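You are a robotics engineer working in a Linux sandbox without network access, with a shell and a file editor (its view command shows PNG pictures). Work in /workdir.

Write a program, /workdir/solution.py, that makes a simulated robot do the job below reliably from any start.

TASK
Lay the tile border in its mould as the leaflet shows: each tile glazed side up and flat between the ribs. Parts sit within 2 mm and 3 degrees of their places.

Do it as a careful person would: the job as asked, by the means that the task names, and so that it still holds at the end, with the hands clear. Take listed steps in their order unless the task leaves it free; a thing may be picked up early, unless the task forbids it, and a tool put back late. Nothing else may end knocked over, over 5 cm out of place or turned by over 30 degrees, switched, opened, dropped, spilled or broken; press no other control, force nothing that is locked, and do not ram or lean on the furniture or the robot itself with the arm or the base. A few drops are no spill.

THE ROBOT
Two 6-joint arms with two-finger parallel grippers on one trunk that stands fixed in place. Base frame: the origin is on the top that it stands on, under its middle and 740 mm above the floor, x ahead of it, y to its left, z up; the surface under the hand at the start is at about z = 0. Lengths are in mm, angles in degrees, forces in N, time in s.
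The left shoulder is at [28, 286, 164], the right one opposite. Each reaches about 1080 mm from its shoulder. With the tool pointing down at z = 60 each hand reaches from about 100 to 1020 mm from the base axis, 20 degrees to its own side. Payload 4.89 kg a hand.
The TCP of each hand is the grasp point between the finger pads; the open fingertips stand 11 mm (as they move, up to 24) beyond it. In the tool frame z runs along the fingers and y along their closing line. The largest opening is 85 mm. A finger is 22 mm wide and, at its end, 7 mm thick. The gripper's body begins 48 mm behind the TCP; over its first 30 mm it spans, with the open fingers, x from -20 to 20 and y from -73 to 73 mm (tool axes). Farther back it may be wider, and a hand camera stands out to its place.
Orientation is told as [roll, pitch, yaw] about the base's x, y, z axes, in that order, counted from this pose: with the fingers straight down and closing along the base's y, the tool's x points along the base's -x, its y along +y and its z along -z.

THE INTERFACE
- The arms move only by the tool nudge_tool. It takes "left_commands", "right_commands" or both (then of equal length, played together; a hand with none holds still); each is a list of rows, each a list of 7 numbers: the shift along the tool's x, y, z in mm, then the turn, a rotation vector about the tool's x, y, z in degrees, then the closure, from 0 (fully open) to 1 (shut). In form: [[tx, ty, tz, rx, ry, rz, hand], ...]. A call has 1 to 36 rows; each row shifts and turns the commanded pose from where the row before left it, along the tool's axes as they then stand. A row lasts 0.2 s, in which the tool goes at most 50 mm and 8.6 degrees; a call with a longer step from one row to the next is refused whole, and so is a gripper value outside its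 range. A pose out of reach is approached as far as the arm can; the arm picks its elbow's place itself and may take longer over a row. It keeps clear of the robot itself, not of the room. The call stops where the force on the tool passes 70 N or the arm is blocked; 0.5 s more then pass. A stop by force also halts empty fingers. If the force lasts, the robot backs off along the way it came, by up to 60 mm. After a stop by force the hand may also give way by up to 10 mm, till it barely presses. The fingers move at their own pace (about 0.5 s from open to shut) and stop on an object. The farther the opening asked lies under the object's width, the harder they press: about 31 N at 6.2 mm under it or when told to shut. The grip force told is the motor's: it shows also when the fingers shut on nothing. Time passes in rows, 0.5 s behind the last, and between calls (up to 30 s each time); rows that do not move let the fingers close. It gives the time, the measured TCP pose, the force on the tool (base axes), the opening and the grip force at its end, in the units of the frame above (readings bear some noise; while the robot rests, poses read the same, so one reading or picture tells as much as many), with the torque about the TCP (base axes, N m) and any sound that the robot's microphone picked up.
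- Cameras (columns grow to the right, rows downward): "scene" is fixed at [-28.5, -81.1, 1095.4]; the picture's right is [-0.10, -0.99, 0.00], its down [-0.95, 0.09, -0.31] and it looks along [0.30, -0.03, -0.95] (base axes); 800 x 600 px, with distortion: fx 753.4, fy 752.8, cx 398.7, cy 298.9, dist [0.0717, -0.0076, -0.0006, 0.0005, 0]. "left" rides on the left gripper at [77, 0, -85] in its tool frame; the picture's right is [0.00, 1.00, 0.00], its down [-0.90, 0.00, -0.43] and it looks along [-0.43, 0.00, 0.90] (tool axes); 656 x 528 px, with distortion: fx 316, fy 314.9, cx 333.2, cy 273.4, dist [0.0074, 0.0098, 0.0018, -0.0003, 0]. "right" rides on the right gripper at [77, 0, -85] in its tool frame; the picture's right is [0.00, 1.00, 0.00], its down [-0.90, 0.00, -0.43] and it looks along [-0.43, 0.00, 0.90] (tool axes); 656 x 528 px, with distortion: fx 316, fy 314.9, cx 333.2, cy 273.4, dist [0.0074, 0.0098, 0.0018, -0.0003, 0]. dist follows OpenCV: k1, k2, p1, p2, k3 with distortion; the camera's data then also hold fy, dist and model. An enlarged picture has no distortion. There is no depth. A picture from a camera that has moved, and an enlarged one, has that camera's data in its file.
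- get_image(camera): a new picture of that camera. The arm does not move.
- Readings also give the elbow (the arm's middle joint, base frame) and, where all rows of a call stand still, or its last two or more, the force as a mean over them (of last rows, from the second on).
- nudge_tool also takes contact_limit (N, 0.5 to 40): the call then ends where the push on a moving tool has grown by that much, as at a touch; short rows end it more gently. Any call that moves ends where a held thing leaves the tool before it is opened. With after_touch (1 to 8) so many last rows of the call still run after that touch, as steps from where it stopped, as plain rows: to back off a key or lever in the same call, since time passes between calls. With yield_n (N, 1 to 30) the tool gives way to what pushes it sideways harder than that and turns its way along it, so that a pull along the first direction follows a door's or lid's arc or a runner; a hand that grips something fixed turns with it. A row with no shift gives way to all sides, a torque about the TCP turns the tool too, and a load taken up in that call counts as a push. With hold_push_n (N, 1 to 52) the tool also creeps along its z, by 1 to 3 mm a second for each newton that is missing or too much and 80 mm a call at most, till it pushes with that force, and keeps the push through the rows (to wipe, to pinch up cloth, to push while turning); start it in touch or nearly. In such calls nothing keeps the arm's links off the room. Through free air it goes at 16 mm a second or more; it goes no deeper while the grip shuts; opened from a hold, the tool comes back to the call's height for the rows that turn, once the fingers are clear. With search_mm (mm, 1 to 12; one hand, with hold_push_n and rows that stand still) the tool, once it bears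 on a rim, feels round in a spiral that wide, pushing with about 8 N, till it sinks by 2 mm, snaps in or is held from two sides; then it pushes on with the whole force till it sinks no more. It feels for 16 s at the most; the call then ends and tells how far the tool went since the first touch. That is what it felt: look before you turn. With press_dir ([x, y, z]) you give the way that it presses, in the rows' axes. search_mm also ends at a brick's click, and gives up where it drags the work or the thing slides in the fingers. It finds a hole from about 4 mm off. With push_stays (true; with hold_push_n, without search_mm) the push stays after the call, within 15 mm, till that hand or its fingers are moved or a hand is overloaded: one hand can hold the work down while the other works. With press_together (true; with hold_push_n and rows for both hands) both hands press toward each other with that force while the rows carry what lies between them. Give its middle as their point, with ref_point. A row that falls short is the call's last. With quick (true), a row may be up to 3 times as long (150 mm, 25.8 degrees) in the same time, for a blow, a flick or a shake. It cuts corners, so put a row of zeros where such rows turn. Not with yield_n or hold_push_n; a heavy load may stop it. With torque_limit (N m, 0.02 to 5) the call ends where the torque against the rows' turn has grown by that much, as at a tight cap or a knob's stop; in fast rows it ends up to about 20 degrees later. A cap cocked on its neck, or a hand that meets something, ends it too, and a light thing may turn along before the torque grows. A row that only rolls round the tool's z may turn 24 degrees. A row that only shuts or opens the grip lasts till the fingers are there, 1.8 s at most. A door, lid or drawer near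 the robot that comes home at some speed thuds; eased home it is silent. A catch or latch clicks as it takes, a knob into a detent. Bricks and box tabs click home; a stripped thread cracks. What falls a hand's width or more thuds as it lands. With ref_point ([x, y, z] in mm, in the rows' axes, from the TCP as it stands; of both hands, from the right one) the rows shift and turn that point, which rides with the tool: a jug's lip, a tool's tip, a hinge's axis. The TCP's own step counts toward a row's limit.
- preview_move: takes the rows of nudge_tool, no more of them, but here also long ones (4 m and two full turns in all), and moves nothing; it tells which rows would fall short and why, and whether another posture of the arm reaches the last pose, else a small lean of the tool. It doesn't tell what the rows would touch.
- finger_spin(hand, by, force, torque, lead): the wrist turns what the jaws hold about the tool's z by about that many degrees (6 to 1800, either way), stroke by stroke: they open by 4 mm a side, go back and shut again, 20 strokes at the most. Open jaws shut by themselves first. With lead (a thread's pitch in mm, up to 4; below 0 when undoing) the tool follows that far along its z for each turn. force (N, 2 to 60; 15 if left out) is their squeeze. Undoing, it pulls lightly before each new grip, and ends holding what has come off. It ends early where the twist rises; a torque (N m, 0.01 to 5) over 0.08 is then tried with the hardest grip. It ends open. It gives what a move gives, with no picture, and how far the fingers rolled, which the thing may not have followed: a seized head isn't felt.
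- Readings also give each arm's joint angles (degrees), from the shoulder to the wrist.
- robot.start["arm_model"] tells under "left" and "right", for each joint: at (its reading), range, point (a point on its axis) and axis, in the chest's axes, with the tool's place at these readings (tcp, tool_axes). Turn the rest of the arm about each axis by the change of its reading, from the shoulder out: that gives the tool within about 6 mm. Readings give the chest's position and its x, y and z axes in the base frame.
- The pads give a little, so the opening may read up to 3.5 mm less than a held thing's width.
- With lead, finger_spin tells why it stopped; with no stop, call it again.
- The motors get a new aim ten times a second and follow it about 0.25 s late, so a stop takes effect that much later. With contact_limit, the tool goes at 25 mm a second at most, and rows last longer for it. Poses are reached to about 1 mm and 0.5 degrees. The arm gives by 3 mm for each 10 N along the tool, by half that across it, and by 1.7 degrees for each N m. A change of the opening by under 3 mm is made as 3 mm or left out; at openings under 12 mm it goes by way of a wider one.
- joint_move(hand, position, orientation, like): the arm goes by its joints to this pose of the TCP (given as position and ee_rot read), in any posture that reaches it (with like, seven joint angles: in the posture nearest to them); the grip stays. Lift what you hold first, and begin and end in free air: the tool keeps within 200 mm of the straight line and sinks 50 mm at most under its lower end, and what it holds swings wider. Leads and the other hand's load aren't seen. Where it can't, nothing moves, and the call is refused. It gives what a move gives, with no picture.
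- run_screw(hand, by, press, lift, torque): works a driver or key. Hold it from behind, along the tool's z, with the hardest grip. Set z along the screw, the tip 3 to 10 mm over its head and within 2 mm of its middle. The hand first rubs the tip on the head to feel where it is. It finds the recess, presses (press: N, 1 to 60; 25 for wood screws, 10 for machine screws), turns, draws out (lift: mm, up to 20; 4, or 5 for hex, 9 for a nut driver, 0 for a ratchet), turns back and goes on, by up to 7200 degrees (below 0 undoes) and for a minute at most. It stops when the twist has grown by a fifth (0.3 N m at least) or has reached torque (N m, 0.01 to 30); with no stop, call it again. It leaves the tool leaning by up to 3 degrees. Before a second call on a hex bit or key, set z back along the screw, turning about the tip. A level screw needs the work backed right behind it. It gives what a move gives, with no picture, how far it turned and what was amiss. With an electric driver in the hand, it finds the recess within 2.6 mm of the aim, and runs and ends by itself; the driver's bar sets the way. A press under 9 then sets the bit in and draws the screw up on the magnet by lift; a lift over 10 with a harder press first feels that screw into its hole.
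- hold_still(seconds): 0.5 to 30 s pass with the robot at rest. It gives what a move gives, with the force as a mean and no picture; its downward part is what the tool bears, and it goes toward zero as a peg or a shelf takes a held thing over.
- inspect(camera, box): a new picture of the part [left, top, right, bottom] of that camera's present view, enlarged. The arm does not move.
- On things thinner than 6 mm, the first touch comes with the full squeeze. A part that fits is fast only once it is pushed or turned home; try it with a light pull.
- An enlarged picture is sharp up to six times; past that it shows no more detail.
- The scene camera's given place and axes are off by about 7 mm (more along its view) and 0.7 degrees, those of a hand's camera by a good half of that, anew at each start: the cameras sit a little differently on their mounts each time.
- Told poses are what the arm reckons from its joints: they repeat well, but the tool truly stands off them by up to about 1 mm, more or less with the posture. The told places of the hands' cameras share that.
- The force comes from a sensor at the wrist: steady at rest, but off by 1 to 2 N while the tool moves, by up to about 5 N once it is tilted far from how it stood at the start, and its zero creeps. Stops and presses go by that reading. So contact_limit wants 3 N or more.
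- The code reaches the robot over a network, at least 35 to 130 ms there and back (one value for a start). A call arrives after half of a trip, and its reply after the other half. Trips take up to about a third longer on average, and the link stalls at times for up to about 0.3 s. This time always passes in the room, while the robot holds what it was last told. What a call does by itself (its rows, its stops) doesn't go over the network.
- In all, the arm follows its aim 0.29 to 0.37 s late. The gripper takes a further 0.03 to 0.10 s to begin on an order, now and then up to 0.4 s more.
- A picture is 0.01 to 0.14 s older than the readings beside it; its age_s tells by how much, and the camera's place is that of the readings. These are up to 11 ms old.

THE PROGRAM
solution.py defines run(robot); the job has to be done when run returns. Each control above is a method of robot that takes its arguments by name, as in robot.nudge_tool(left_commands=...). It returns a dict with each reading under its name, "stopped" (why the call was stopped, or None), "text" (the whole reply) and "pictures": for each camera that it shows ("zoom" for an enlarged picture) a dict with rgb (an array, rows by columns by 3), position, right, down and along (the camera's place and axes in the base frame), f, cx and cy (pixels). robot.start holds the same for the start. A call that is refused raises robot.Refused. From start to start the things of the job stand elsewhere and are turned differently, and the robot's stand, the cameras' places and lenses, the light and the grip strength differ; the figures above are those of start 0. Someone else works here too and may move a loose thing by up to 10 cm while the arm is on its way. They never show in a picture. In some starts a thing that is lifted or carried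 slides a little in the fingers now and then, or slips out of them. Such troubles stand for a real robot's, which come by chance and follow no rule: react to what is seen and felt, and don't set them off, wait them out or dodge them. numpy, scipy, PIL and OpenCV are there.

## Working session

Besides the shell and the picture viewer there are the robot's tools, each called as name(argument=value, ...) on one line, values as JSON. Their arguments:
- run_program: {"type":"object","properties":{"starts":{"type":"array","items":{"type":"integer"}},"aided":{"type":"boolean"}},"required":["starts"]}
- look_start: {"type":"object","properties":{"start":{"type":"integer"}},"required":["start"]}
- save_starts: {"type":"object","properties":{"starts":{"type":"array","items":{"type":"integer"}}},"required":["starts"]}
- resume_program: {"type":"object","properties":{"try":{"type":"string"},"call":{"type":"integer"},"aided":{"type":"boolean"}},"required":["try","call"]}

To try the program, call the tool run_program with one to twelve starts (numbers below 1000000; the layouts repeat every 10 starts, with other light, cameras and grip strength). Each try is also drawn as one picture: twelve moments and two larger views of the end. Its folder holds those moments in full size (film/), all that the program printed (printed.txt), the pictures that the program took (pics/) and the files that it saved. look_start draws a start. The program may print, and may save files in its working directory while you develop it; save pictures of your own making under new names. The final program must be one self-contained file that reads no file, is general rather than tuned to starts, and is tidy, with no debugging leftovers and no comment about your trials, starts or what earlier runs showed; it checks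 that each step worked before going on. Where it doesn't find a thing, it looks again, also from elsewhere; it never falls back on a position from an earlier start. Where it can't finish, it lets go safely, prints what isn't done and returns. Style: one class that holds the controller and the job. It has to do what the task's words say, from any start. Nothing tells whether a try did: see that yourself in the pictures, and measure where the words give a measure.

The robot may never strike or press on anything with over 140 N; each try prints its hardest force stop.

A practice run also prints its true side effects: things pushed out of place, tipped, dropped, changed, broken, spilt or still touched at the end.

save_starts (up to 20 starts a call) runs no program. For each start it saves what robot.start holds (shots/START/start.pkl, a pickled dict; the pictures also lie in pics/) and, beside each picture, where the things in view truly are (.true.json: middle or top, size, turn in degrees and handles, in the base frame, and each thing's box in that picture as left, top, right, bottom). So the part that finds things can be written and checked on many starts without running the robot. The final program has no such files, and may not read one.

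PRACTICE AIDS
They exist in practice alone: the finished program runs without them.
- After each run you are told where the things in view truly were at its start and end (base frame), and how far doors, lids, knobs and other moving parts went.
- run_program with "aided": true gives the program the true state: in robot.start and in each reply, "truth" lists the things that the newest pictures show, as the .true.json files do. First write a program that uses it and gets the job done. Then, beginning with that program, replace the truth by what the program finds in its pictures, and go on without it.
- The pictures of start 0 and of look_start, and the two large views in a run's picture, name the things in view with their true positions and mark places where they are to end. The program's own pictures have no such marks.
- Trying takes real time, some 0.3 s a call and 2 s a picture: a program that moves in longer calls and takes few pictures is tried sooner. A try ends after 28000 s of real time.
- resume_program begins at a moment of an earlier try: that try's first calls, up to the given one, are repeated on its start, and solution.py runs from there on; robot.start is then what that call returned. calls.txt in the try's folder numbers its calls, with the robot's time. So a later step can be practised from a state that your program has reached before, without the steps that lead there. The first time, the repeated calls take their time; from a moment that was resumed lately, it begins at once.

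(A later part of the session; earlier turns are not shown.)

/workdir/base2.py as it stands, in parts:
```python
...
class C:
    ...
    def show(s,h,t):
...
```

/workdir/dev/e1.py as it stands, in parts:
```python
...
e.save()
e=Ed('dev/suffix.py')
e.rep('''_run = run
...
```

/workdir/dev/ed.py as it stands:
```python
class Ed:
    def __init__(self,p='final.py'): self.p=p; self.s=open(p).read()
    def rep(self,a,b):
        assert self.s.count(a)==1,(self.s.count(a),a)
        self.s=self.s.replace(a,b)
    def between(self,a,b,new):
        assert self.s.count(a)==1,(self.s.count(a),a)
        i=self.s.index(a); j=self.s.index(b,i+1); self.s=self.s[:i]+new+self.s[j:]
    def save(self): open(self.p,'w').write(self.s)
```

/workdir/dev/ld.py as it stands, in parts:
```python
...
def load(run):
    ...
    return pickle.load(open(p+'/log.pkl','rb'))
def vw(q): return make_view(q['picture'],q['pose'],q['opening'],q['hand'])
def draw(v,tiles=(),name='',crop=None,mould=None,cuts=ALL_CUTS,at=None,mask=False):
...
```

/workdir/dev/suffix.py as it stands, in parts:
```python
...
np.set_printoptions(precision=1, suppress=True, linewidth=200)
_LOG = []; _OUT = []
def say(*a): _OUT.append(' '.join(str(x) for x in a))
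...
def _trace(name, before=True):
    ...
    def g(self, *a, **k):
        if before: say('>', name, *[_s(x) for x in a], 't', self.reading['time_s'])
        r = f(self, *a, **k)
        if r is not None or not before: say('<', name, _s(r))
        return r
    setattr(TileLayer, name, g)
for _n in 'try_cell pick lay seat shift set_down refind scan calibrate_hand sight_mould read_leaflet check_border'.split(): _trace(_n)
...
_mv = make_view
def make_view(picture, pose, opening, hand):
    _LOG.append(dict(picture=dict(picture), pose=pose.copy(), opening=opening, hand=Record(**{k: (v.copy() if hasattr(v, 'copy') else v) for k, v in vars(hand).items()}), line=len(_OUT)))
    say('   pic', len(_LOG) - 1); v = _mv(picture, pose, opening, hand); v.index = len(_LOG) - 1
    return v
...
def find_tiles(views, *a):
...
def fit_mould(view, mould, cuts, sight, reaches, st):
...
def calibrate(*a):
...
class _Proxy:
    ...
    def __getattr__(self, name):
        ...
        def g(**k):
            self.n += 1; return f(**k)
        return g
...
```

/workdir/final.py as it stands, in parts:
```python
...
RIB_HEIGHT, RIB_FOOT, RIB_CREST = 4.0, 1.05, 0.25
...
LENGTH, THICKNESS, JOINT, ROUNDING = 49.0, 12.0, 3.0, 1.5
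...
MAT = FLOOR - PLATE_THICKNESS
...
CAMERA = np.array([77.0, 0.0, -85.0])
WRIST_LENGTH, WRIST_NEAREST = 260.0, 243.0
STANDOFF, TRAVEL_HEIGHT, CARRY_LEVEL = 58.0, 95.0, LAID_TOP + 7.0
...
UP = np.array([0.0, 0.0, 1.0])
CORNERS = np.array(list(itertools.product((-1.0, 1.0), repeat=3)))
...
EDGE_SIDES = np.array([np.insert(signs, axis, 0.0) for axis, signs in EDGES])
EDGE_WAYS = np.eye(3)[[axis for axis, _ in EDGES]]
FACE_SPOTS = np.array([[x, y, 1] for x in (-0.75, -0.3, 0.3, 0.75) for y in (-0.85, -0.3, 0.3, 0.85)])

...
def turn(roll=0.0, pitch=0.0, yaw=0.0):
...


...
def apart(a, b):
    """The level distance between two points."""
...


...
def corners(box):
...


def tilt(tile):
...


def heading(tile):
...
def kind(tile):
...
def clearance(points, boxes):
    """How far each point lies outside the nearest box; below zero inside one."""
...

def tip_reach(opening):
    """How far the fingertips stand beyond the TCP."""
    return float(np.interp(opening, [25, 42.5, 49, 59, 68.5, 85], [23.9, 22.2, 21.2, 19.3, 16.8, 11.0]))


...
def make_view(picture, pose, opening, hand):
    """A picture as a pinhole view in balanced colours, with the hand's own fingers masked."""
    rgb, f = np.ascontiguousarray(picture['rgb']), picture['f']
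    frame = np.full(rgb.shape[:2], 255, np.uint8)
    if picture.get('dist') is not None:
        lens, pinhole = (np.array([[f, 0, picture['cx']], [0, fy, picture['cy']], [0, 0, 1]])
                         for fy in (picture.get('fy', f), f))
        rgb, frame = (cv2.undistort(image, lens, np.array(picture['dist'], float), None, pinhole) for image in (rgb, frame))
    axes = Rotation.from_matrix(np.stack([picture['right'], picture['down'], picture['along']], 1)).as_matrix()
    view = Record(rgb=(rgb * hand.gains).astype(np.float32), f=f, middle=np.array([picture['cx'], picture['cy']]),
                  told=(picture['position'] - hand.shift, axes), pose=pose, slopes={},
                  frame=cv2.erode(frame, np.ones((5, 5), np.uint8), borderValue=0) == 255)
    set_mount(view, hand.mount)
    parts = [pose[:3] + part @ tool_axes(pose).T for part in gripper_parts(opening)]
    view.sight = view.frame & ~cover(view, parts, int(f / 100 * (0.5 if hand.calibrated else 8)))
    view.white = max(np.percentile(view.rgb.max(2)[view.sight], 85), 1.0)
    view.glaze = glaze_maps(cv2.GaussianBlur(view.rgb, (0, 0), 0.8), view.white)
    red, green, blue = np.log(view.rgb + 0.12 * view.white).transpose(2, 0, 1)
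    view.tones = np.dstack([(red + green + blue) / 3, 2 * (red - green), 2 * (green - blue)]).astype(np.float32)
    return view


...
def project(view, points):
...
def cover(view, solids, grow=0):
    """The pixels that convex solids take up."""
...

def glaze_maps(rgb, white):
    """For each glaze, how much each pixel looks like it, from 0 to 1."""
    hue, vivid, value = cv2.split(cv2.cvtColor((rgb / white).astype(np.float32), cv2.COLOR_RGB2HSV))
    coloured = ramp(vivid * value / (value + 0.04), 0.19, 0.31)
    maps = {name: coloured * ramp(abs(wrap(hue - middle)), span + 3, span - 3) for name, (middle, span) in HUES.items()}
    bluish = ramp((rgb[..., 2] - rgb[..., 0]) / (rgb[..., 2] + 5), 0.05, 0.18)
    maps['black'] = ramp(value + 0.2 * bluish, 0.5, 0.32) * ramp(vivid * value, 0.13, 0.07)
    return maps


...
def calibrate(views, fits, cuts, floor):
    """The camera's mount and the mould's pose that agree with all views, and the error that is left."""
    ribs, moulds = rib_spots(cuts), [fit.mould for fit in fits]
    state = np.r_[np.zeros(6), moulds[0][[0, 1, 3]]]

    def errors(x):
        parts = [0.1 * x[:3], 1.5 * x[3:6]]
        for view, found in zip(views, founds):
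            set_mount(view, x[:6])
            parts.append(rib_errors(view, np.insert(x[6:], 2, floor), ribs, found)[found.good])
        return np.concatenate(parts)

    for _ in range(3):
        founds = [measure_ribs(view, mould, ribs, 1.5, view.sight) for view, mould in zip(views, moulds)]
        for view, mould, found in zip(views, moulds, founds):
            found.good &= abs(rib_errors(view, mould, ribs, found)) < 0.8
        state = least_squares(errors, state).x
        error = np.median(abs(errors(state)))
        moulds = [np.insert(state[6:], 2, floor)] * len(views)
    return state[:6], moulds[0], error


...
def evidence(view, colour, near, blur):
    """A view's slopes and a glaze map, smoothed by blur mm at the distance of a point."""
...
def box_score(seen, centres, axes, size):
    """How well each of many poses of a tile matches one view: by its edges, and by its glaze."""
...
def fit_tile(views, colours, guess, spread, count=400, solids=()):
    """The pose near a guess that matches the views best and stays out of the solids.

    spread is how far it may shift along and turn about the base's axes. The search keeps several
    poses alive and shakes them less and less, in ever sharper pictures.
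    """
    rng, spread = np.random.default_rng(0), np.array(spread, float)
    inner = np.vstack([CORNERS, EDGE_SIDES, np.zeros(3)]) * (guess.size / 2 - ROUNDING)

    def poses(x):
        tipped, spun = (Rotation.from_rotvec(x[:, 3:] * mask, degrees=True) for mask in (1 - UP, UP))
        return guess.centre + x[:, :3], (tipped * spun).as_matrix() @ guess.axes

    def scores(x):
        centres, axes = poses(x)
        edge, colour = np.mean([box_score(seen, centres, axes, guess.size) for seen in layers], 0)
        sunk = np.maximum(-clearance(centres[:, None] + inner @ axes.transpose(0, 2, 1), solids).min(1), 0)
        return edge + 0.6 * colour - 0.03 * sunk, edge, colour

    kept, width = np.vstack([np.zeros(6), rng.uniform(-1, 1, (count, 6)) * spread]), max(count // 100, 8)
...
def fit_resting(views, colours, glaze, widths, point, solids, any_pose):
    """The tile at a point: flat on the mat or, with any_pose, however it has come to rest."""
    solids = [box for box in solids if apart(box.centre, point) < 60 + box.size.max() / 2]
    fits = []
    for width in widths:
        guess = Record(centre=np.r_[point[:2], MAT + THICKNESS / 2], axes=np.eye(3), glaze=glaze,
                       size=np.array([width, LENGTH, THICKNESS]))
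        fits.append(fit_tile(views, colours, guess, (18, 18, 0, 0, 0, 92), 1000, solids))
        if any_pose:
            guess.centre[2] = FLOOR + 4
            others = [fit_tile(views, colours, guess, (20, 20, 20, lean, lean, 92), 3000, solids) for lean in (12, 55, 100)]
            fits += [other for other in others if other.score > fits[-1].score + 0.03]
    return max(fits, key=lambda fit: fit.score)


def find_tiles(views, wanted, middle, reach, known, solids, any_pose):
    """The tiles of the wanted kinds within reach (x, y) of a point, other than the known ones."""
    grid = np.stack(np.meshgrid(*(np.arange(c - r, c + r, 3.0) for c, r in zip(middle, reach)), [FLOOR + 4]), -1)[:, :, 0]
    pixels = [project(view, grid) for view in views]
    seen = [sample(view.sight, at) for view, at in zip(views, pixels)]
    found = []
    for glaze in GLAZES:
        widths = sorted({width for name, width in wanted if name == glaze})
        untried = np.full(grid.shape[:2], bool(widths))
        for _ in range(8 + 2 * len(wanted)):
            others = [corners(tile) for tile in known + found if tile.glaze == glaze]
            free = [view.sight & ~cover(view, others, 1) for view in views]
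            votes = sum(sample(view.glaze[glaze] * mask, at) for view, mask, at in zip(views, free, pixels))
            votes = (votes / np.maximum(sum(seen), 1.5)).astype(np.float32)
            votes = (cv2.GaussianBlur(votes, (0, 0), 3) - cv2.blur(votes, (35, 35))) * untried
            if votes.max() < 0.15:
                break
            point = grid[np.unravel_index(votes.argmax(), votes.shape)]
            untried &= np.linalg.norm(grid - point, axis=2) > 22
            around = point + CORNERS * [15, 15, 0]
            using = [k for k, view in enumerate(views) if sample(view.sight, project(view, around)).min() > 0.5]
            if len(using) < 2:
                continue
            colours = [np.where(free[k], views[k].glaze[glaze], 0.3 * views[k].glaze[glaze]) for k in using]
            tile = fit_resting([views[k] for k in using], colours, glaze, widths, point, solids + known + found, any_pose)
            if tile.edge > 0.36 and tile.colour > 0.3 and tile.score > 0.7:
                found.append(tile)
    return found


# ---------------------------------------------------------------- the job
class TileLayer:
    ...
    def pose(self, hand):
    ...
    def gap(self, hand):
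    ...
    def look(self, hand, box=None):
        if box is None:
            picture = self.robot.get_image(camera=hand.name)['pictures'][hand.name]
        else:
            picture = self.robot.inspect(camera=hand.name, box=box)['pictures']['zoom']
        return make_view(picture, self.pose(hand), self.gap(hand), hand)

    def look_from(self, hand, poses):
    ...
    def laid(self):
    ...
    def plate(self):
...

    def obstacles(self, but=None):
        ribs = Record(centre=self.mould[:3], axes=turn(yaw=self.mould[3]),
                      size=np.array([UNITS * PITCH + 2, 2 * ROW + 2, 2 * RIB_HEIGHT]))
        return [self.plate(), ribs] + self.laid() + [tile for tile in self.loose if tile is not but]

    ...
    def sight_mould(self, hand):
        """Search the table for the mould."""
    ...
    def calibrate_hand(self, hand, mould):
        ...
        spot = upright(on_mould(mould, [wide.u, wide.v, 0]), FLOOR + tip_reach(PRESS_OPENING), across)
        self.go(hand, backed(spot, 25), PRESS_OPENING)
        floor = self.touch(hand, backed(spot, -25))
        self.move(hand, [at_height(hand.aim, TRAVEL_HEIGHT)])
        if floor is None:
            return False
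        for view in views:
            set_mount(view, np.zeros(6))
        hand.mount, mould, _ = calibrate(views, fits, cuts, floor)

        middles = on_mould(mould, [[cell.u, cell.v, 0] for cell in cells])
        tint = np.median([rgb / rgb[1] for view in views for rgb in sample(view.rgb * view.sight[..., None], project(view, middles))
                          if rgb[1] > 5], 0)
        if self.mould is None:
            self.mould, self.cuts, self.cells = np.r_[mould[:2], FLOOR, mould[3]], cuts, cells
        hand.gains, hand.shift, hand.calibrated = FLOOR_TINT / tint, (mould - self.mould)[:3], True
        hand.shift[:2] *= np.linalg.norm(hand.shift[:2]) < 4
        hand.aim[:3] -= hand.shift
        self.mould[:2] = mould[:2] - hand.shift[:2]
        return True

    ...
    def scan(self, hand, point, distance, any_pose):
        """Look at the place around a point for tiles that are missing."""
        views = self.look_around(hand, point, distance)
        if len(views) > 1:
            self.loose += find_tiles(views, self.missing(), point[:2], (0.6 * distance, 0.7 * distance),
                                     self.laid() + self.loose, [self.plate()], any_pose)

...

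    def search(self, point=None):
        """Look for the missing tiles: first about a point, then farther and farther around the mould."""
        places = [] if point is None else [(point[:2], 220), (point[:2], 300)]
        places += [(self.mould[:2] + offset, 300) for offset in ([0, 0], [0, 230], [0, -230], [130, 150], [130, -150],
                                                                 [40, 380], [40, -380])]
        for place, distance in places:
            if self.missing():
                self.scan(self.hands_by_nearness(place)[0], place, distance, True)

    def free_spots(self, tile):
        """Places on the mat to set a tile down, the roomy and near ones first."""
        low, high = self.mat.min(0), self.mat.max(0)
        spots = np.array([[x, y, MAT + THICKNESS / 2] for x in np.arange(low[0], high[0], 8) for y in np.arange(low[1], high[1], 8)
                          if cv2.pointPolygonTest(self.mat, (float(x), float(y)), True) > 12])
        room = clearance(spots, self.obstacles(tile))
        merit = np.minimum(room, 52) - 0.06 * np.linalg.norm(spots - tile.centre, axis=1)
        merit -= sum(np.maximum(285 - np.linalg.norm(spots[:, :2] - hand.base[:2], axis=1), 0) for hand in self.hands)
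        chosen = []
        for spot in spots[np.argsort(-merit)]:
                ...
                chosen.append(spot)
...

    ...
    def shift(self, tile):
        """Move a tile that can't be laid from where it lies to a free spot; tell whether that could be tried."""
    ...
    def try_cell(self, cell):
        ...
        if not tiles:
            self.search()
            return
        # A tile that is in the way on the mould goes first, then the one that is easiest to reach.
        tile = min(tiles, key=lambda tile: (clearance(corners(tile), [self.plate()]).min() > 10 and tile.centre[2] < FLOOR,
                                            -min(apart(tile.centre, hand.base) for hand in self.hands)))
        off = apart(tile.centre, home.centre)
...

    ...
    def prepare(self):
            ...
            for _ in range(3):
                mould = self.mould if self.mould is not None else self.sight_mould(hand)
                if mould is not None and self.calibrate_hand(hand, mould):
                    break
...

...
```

```bash
cd /workdir && cat > dev/pics.py <<'EOF'
from ld import *
L,FN=load(sys.argv[1])
ids=eval('np.r_['+sys.argv[2]+']')
showlog.show([draw(vw(L[i]),name=str(i)) for i in ids],'my/a.png',int(sys.argv[3]) if len(sys.argv)>3 else 3,float(sys.argv[4]) if len(sys.argv)>4 else 0.8)
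EOF
python dev/pics.py 009_start5 38:47
```

```text
(no output)
```

View /workdir/my/a.png

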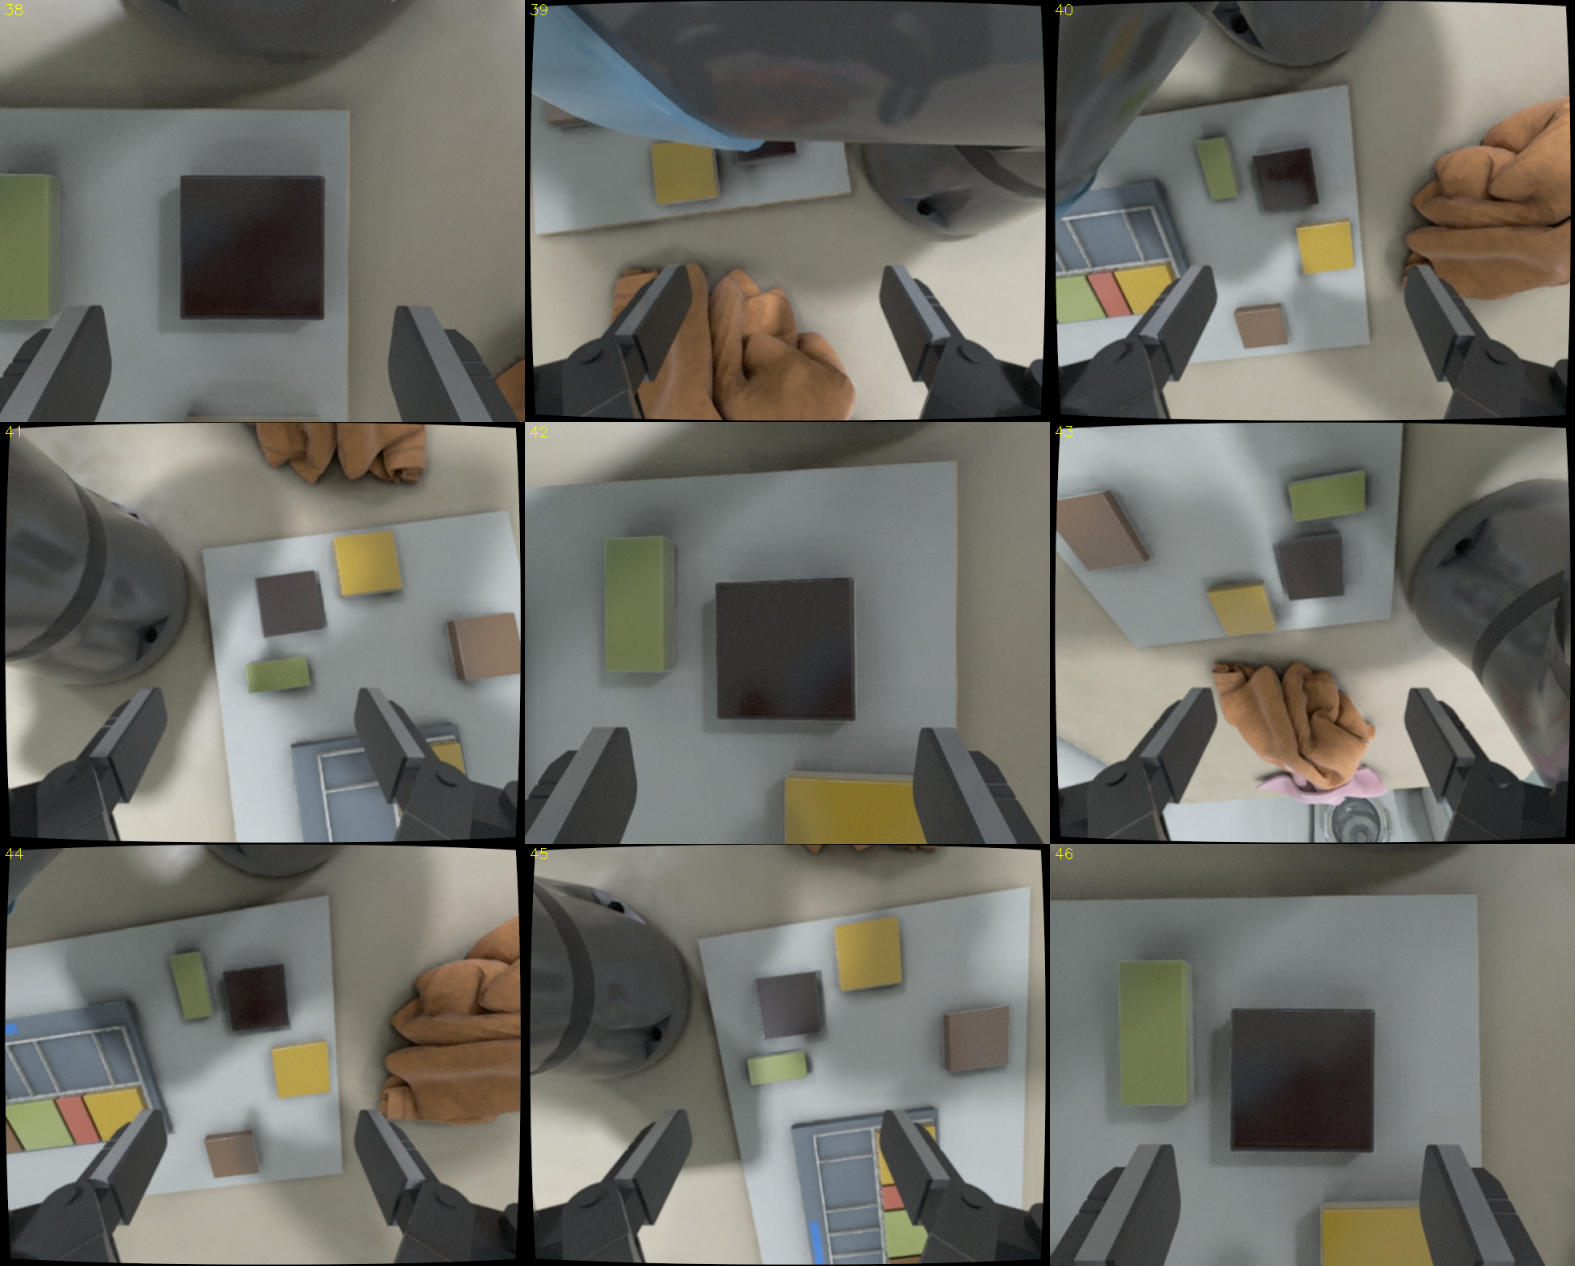

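```bash
cd /workdir && python - <<'EOF'
import pickle,numpy as np,glob
s=pickle.load(open(glob.glob('shots/0/start.pkl')[0],'rb'))
print([k for k in s])
for h in ('left','right'):
    m=s['arm_model'][h]
    for k,v in m.items(): print(h,k,np.round(v,2).tolist())
    print(s[h+'_joint angles'],s[h+'_elbow'])
EOF
```

```text
['stopped', 'text', 'time_s', 'left_position', 'left_ee_rot', 'left_contact_force', 'left_moment', 'left_opening', 'left_grip_force', 'left_joint angles', 'left_elbow', 'right_position', 'right_ee_rot', 'right_contact_force', 'right_moment', 'right_opening', 'right_grip_force', 'right_joint angles', 'right_elbow', 'chest position', 'chest axes', 'pictures', 'arm_model']
left at [13.54, 4.01, 0.0, 88.41, 92.43, 89.98, 13.55]
left range [[-170.0, 170.0], [-95.0, 112.0], [0.0, 0.0], [2.0, 164.0], [-66.0, 273.0], [-170.0, 170.0], [-175.0, 175.0]]
left point [[60.0, 420.0, 0.0], [27.7, 285.8, 0.0], [27.7, 285.8, 0.0], [87.2, 406.2, 424.0], [468.0, 314.6, 407.5], [438.3, 191.1, 407.5], [535.5, 167.7, 307.5]]
left axis [[0.0, 0.0, -1.0], [0.23, 0.97, 0.0], [0.0, 0.0, 0.0], [0.23, 0.97, 0.0], [-0.23, -0.97, 0.0], [0.97, -0.23, 0.0], [-0.0, 0.0, 1.0]]Traceback (most recent call last):
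  File "<stdin>", line 6, in <module>
    return _wrapfunc(a, 'round', decimals=decimals, out=out)
    return _wrapit(obj, method, *args, **kwds)
    result = getattr(arr, method)(*args, **kwds)
numpy._core._exceptions._UFuncOutputCastingError: Cannot cast ufunc 'multiply' output from dtype('float64') to dtype('bool') with casting rule 'same_kind'
```

```bash
cd /workdir && cat > dev/e2.py <<'EOF'
from ed import Ed
e=Ed()
e.rep('''FACE_SPOTS = ''','''SKIN = np.array(list(itertools.product(np.linspace(-1, 1, 5), np.linspace(-1, 1, 5), (-1, 1))))
SIDEWAYS = np.array([[np.cos(angle), np.sin(angle), 0] for angle in np.radians(np.arange(0, 360, 60))])
FACE_SPOTS = ''')
e.rep('''def tip_reach(opening):''','''def unrest(centres, axes, size, solids):
    """How far each of many poses of a tile sinks into the solids, and how far it would fall or tip."""
    arms = (SKIN * (size / 2 - ROUNDING)) @ axes.transpose(0, 2, 1)
    gaps = clearance(centres[:, None] + arms, solids)
    # A thing at rest is borne on every side of its middle; it may lie on ribs, which aren't among the solids.
    borne = np.where(arms @ SIDEWAYS.T > -1, gaps[..., None], 100).min(1).max(1)
    return np.maximum(-gaps.min(1), 0), np.maximum(borne - ROUNDING - RIB_HEIGHT, 0)


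def tip_reach(opening):''')
e.rep('''def make_view(picture, pose, opening, hand):
    """A picture as a pinhole view in balanced colours, with the hand's own fingers masked."""''',
'''def make_view(picture, pose, opening, hand, arms):
    """A picture as a pinhole view in balanced colours, with the fingers and the arms masked."""''')
e.rep('''    view.sight = view.frame & ~cover(view, parts, int(f / 100 * (0.5 if hand.calibrated else 8)))
''','''    view.sight = view.frame & ~cover(view, parts, int(f / 100 * (0.5 if hand.calibrated else 8))) & ~cover_balls(view, arms)
''')
e.rep('''def glaze_maps(rgb, white):''','''def cover_balls(view, centres):
    """The pixels that balls as thick as an arm take up."""
    pixels = np.indices(view.frame.shape).T[..., ::-1].transpose(1, 0, 2)
    rays = np.dstack([(pixels - view.middle) / view.f, np.ones(view.frame.shape)]).astype(np.float32)
    rays /= np.linalg.norm(rays, axis=2, keepdims=True)
    local = ((centres - view.eye) @ view.axes).astype(np.float32)
    return (rays @ local.T > np.sqrt(np.maximum((local ** 2).sum(1) - ARM_RADIUS ** 2, 1))).any(2)


def glaze_maps(rgb, white):''')
e.rep('''WRIST_LENGTH, WRIST_NEAREST = 260.0, 243.0''','''WRIST_LENGTH, WRIST_NEAREST, ARM_RADIUS = 260.0, 243.0, 75.0''')
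e.rep('''    inner = np.vstack([CORNERS, EDGE_SIDES, np.zeros(3)]) * (guess.size / 2 - ROUNDING)
''','')
e.rep('''        sunk = np.maximum(-clearance(centres[:, None] + inner @ axes.transpose(0, 2, 1), solids).min(1), 0)
        return edge + 0.6 * colour - 0.03 * sunk, edge, colour
''','''        sunk, unborne = unrest(centres, axes, guess.size, solids) if solids else (0, 0)
        return edge + 0.6 * colour - 0.03 * (sunk + unborne * (spread[2] > 0)), edge, colour
''')
e.rep('''    """The pose near a guess that matches the views best and stays out of the solids.
''','''    """The pose near a guess that matches the views best and rests among the solids.
''')
e.rep('''    solids = [box for box in solids if apart(box.centre, point) < 60 + box.size.max() / 2]
''','''    solids = [box for box in solids if clearance(point, [box]) < 60]
''')
e.rep('''            if tile.edge > 0.36 and tile.colour > 0.3 and tile.score > 0.7:
                found.append(tile)
    return found
''','''            if tile.edge > 0.36 and tile.colour > 0.3 and tile.score > 0.7:
                found.append(tile)
    found.sort(key=lambda tile: -tile.score)
    return [tile for k, tile in enumerate(found) if list(map(kind, found[:k])).count(kind(tile)) < wanted.count(kind(tile))]
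''')
e.rep('''        return make_view(picture, self.pose(hand), self.gap(hand), hand)
''','''        return make_view(picture, self.pose(hand), self.gap(hand), hand, np.vstack([self.arm_line(arm) for arm in self.hands]))

    def arm_line(self, hand):
        """Points along an arm's base, shoulder and upper arm, which can stand before the camera."""
        model = self.robot.start['arm_model'][hand.name]
        swing = (self.reading[hand.name + '_joint angles'][0] - model['at'][0]) * np.array(model['axis'][0])
        aside = Rotation.from_rotvec(swing, degrees=True).apply(np.subtract(model['point'][1], model['point'][0]))
        joints = [hand.base * (1 - UP), hand.base, hand.base + aside, self.reading[hand.name + '_elbow'] + aside]
        return np.vstack([np.linspace(a, b, 10) for a, b in zip(joints, joints[1:])])
''')
e.rep('''    def obstacles(self, but=None):''','''    def grounds(self):
        """The table, the mat and the mould's plate."""
        table = Record(centre=-50 * UP, axes=np.eye(3), size=np.array([4000.0, 4000.0, 100.0]))
        return [table, self.plate()] + ([self.mat] if self.mat else [])

    def obstacles(self, but=None):''')
e.rep('''self.laid() + self.loose, [self.plate()], any_pose)''','''self.laid() + self.loose, self.grounds(), any_pose)''')
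e.between('''        low, high = self.mat.min(0), self.mat.max(0)''','''        room = clearance(spots''','''        grid = itertools.product(*(np.arange(-half, half, 8) for half in self.mat.size[:2] / 2 - 38), [MAT + THICKNESS / 2])
        spots = self.mat.centre + np.array(list(grid)) @ self.mat.axes.T
''')
e.rep('''        self.search()
        outlines = np.vstack([corners(box)[:, :2] for box in [self.plate()] + self.loose])
        self.mat = cv2.convexHull(outlines.astype(np.float32))[:, 0]
        return None
''','''        self.outline_mat()
        self.search()
        return None
''')
e.rep('''    def search(self, point=None):''','''    def outline_mat(self):
        """The mat reaches a little beyond the mould and the kit that lie on it."""
        axes = turn(yaw=self.mould[3])
        points = np.vstack([corners(box) for box in [self.plate()] + self.loose]) @ axes
        self.mat = Record(centre=axes @ (points.min(0) + points.max(0)) / 2 * (1 - UP), axes=axes,
                          size=np.r_[np.ptp(points, axis=0)[:2] + 24, 2 * MAT])

    def search(self, point=None):''')
# check after the touch that the mould is still there
e.rep('''        hand.mount, mould, _ = calibrate(views, fits, cuts, floor)

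''','''        hand.mount, mould, _ = calibrate(views, fits, cuts, floor)
        view = self.look(hand)
        if fit_mould(view, mould, cuts, view.sight, (1.5,), [1, 1, 1, 3]).share < 0.65:
            return False

''')
e.rep('''        self.mould[:2] = mould[:2] - hand.shift[:2]
''','''        self.mould = mould - np.r_[hand.shift, 0]
''')
e.rep('''                mould = self.mould if self.mould is not None else self.sight_mould(hand)
''','''                mould = self.sight_mould(hand) if attempt or self.mould is None else self.mould
''')
e.rep('''            for _ in range(3):
                mould = self.sight''','''            for attempt in range(3):
                mould = self.sight''')
e.save()

e=Ed('dev/suffix.py')
e.rep('''def make_view(picture, pose, opening, hand):
    _LOG.append(dict(''','''def make_view(picture, pose, opening, hand, arms):
    _LOG.append(dict(arms=arms, truth=_TRUTH[0], ''')
e.rep("_mv(picture, pose, opening, hand)","_mv(picture, pose, opening, hand, arms)")
e.rep("_LOG = []; _OUT = []","_LOG = []; _OUT = []; _TRUTH = [None]")
e.rep("self.n += 1; return f(**k)","self.n += 1; r = f(**k)\n            if 'pictures' in r and r.get('truth'): _TRUTH[0] = r['truth']\n            return r")
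e.rep('''    return r
_fit = fit_tile''','''    if _TRUTH[0] and a[-1]:
        for t in _TRUTH[0]:
            if any(t['name'] == ('square ' if w > 30 else 'narrow ') + g + ' tile' for g, w in a[0]) and all(np.linalg.norm(k.centre - t['centre']) > 3 for k in a[3]): say('       TRUE', {k: v for k, v in t.items() if k not in ('box', 'size', 'handles')})
    return r
_fit = fit_tile''')
e.save()
e=Ed('dev/ld.py')
e.rep("q['opening'],q['hand'])","q['opening'],q['hand'],q.get('arms',np.array([[0,0,5000.]])))")
e.save()
EOF
python dev/e2.py && python - <<'EOF'
import json,glob
print(json.load(open(glob.glob('/workdir/shots/0/*scene*.true.json')[0] if glob.glob('/workdir/shots/0/*scene*.true.json') else glob.glob('/workdir/shots/0/pics/*scene*.true.json')[0])).__repr__()[:900])
EOF
cat > dev/a4.py <<'EOF'
from ld import *
def redo(run,k):
    L,FN=load(run); ids,a=pickle.loads(FN[k]); a=list(a)
    if len(a[4])==1:
        p=a[4][0]; a[4]=[Record(centre=-50*UP,axes=np.eye(3),size=np.array([4000.,4000,100])),p,Record(centre=p.centre*(1-UP),axes=p.axes,size=np.array([640.,250,18]))]
    t=time.time(); r=find_tiles([vw(L[i]) for i in ids],*a)
    print(run,k,ids,f'{time.time()-t:.1f}s')
    for x in r: print('   ',x.glaze,x.size[0],x.centre,f'yaw {heading(x):.1f} tilt {tilt(x):.1f} e{x.edge:.2f} c{x.colour:.2f} s{x.score:.2f}')
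    return [vw(L[i]) for i in ids],r
if __name__=='__main__':
    out=[]
    for s in sys.argv[1:]:
        run,k=s.split(':'); V,r=redo(run,int(k)); out+=[draw(v,r,s,mask=True) for v in V]
    showlog.show(out,'my/a.png',3,0.8)
EOF
python dev/a4.py 009_start5:2 009_start5:3 009_start7:2
```

```text
{'time_s': 0.0, 'things': [{'name': 'mosaic mould', 'centre': [243.0, 14.0, 16.0], 'size': [276.0, 132.0, 14.0], 'yaw': -91.0, 'tilt': 0, 'foot_top_z': [9.0, 23.0], 'box': [231, 301, 423, 405]}, {'name': 'square yellow tile', 'centre': [348.0, 288.0, 15.0], 'size': [49.0, 49.0, 12.0], 'yaw': -91.0, 'tilt': 0, 'foot_top_z': [9.0, 21.0], 'box': [121, 286, 157, 321]}, {'name': 'narrow red tile', 'centre': [256.0, -221.0, 15.0], 'size': [23.0, 49.0, 12.0], 'yaw': -91.0, 'tilt': 0, 'foot_top_z': [9.0, 21.0], 'box': [472, 311, 493, 345]}, {'name': 'square green tile', 'centre': [262.0, 209.0, 15.0], 'size': [49.0, 49.0, 12.0], 'yaw': -91.0, 'tilt': 0, 'foot_top_z': [9.0, 21.0], 'box': [175, 335, 211, 371]}, {'name': 'narrow brown tile', 'centre': [342.0, -167.0, 15.0], 'size': [23.0, 49.0, 12.0], 'yaw': -91.0, 'tilt': 0, 'foot_top_z': [9.0, 21.0], 'box': [431, 261, 449, 294]}, {'name': 'narrow
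009_start5 2 [39, 40, 41] 31.7s
    black 49.0 [219.64 378.34  20.84] yaw -2.8 tilt 9.6 e0.44 c0.58 s0.79
009_start5 3 [43, 44, 45] 29.2s
    black 49.0 [220.96 374.29  15.  ] yaw -4.5 tilt 0.0 e0.45 c0.58 s0.80
009_start7 2 [44, 45, 46] 15.9s
    brown 49.0 [368.54 280.59  15.  ] yaw -2.0 tilt 0.0 e0.62 c0.98 s1.21
```

```bash
cd /workdir && cat > dev/a5.py <<'EOF'
from ld import *
out=[]
def sc(V,t):
    r=[]
    for v in V:
        s=evidence(v,v.glaze['black']*v.sight,t.centre,0.3); e,c=box_score(s,t.centre[None],t.axes[None],t.size); r.append((e[0],c[0]))
    return np.array(r).T
for run,ids,tr,ft in (('009_start5',(43,44,45),(217.9,375,-4.9),(221,374.3,-4.5)),('008',(15,16,17),(183.3,289.6,-1.9),(189.4,289.9,-1.6))):
    L,_=load(run); V=[vw(L[i]) for i in ids]
    for p in (tr,ft):
        t=Record(centre=np.array([p[0],p[1],15]),axes=turn(yaw=p[2]),size=np.array([49,49,12.]),glaze='black')
        print(p,sc(V,t))
        for v in V:
            d=draw(v,[t],crop=110,at=[tr[0],tr[1],15]); d['rgb']=cv2.resize(d['rgb'],None,fx=3,fy=3,interpolation=cv2.INTER_CUBIC); out.append(d)
showlog.show(out,'my/a.png',6,1)
EOF
python dev/a5.py
```

```text
(217.9, 375, -4.9) [[0.34 0.52 0.43]
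 [0.51 0.41 0.6 ]]
(221, 374.3, -4.5) [[0.41 0.46 0.48]
 [0.58 0.44 0.73]]
(183.3, 289.6, -1.9) [[0.62 0.37 0.51]
 [0.8  0.42 0.14]]
(189.4, 289.9, -1.6) [[0.53 0.5  0.42]
 [0.71 0.63 0.29]]
```

View /workdir/my/a.png

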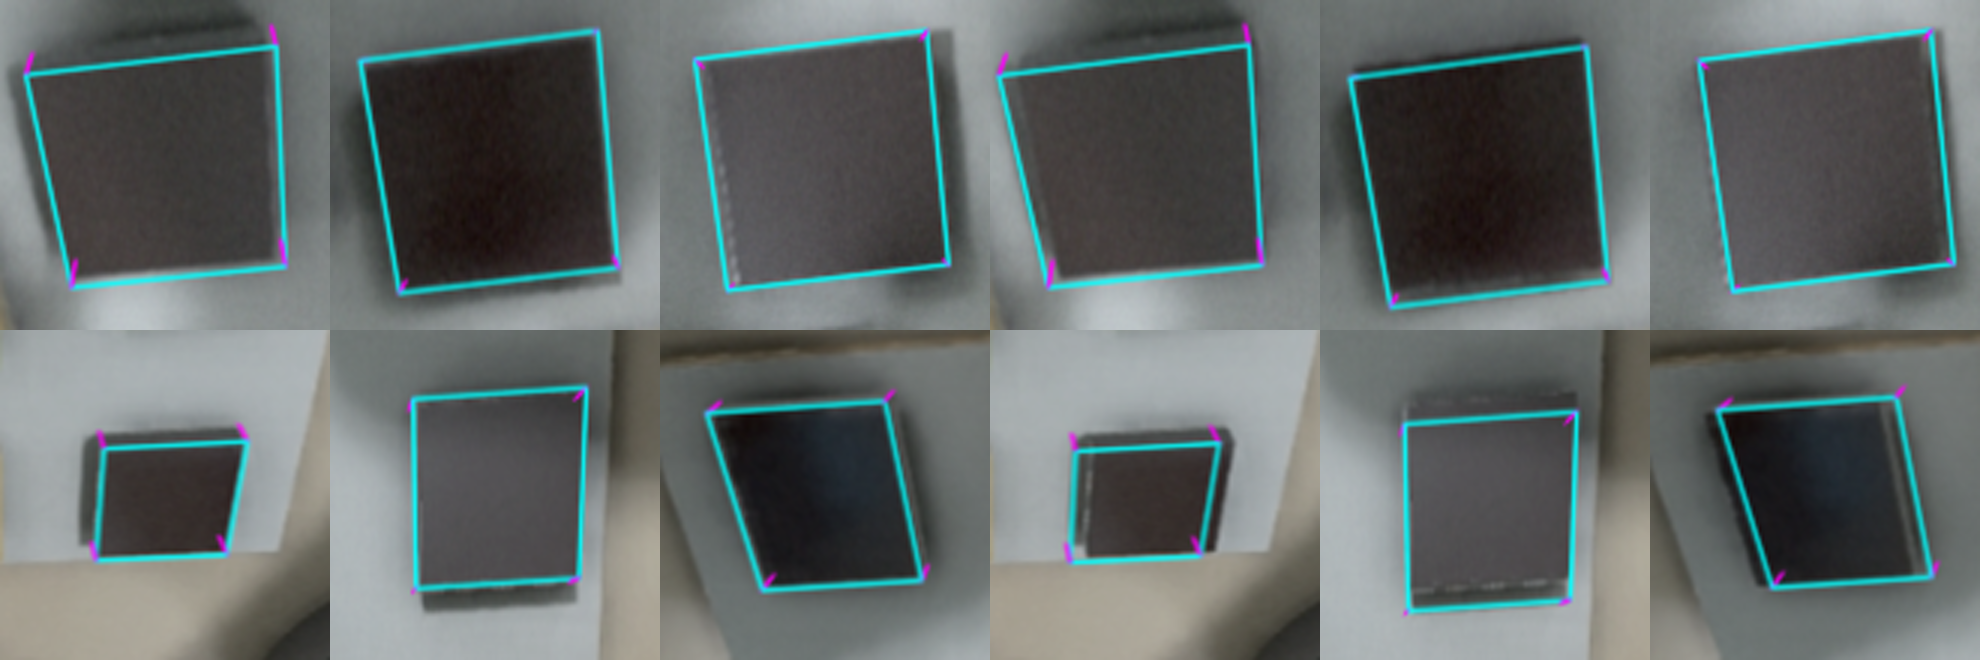

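```bash
cd /workdir && cat > dev/a6.py <<'EOF'
from ld import *
import re
out=[]
for run in ('008','009_start2','009_start5','009_start7','009_start10'):
    L,FN=load(run)
    for k in (0,1):
        ids,a=pickle.loads(FN[k])
        import glob
        T=open(glob.glob(f'runs/{run}*')[0]+'/trace.txt').read()
        m=re.search(r'\n {7}black%d \[(.*?)\]'%(23,49)[k],T); c=np.array(m[1].split(),float)
        row=[]
        for i in ids:
            v=vw(L[i]); p=project(v,c); rgb=cv2.GaussianBlur(v.rgb,(0,0),0.8)
            cr=lambda im: cv2.resize(cv2.getRectSubPix(im,(80,80),(float(p[0]),float(p[1]))),None,fx=2,fy=2)
            r=np.log((rgb[...,0]+3)/(rgb[...,1]+3))
            row+=[dict(rgb=cr(draw(v)['rgb']),name=''),dict(rgb=cr(cv2.applyColorMap((128+r*128/0.15).clip(0,255).astype(np.uint8),cv2.COLORMAP_JET)[...,::-1].copy()),name='')]
        out+=row
showlog.show(out,'my/a.png',12,1)
EOF
python dev/a6.py
```

```text
(no output)
```

View /workdir/my/a.png

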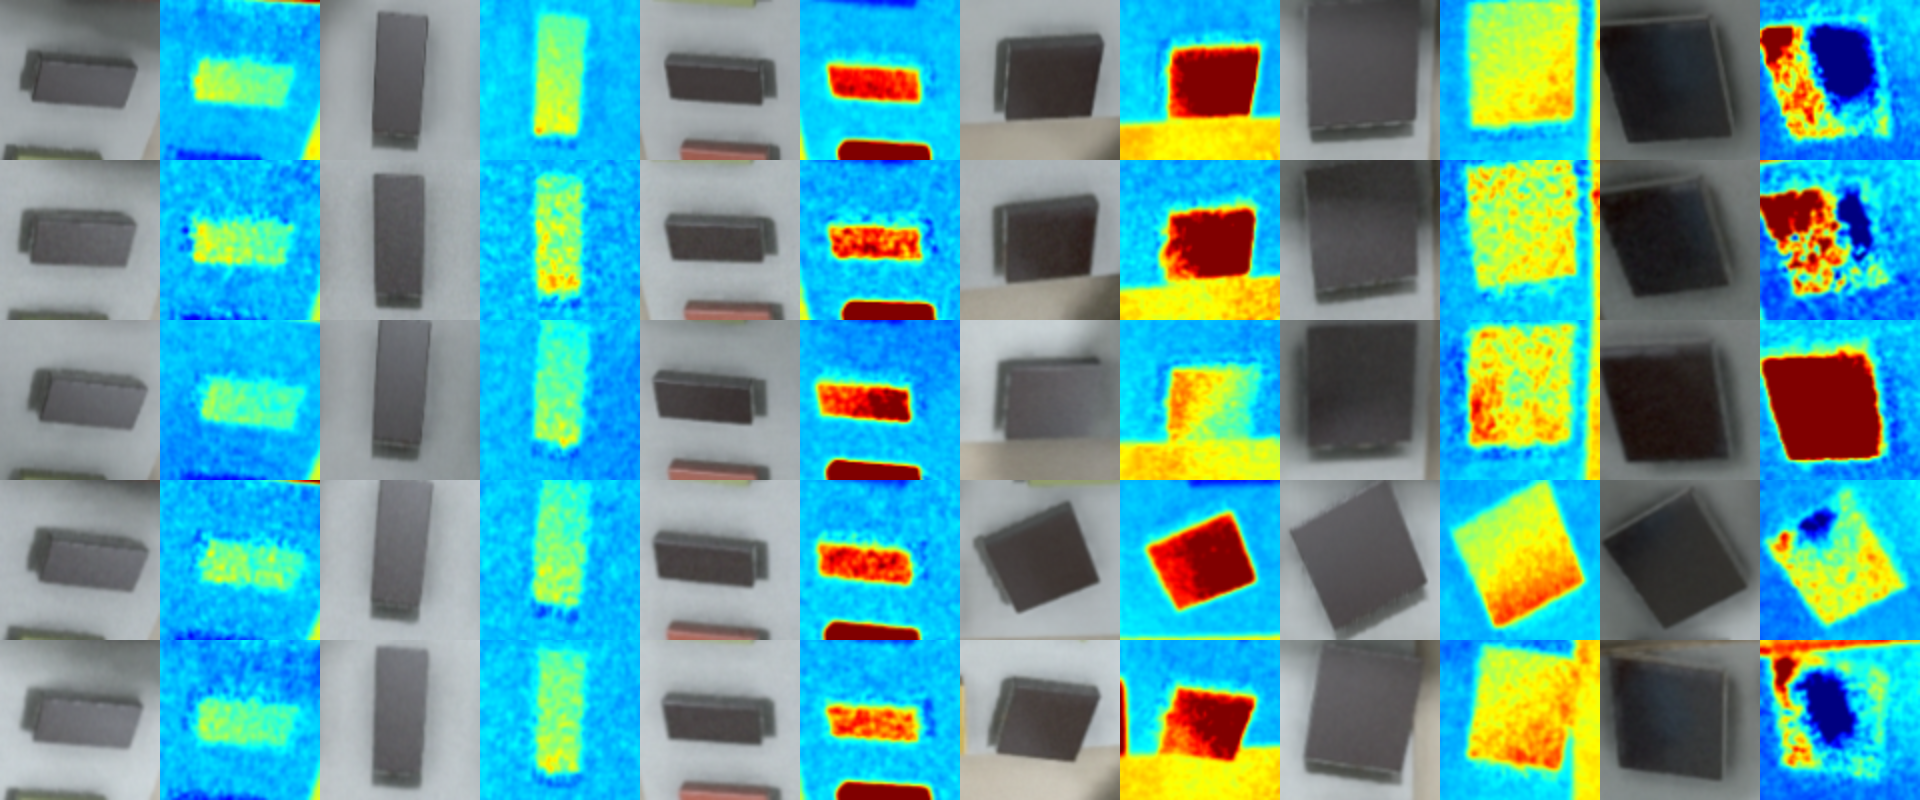

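```bash
cd /workdir && sed -i 's|r=np.log((rgb\[...,0\]+3)/(rgb\[...,1\]+3))|r=np.log(np.sqrt((rgb[...,0]+3)*(rgb[...,2]+3))/(rgb[...,1]+3))*2|' dev/a6.py && python dev/a6.py && cp my/a.png my/b.png && cat > dev/a7.py <<'EOF'
from ld import *
out=[]
for run,ids in (('008',(11,17,42,55,73,74)),('009_start2',(16,)),('009_start5',(40,46)),('009_start7',(13,)),('009_start10',(13,17))):
    L,FN=load(run)
    for i in ids:
        v=vw(L[i]); rgb=cv2.GaussianBlur(v.rgb,(0,0),0.8)
        r=np.log(np.sqrt((rgb[...,0]+3)*(rgb[...,2]+3))/(rgb[...,1]+3))*2
        out+=[draw(v),dict(rgb=cv2.applyColorMap((128+r*128/0.15).clip(0,255).astype(np.uint8),cv2.COLORMAP_JET)[...,::-1].copy(),name='')]
showlog.show(out,'my/a.png',6,0.5)
EOF
python dev/a7.py
```

```text
(no output)
```

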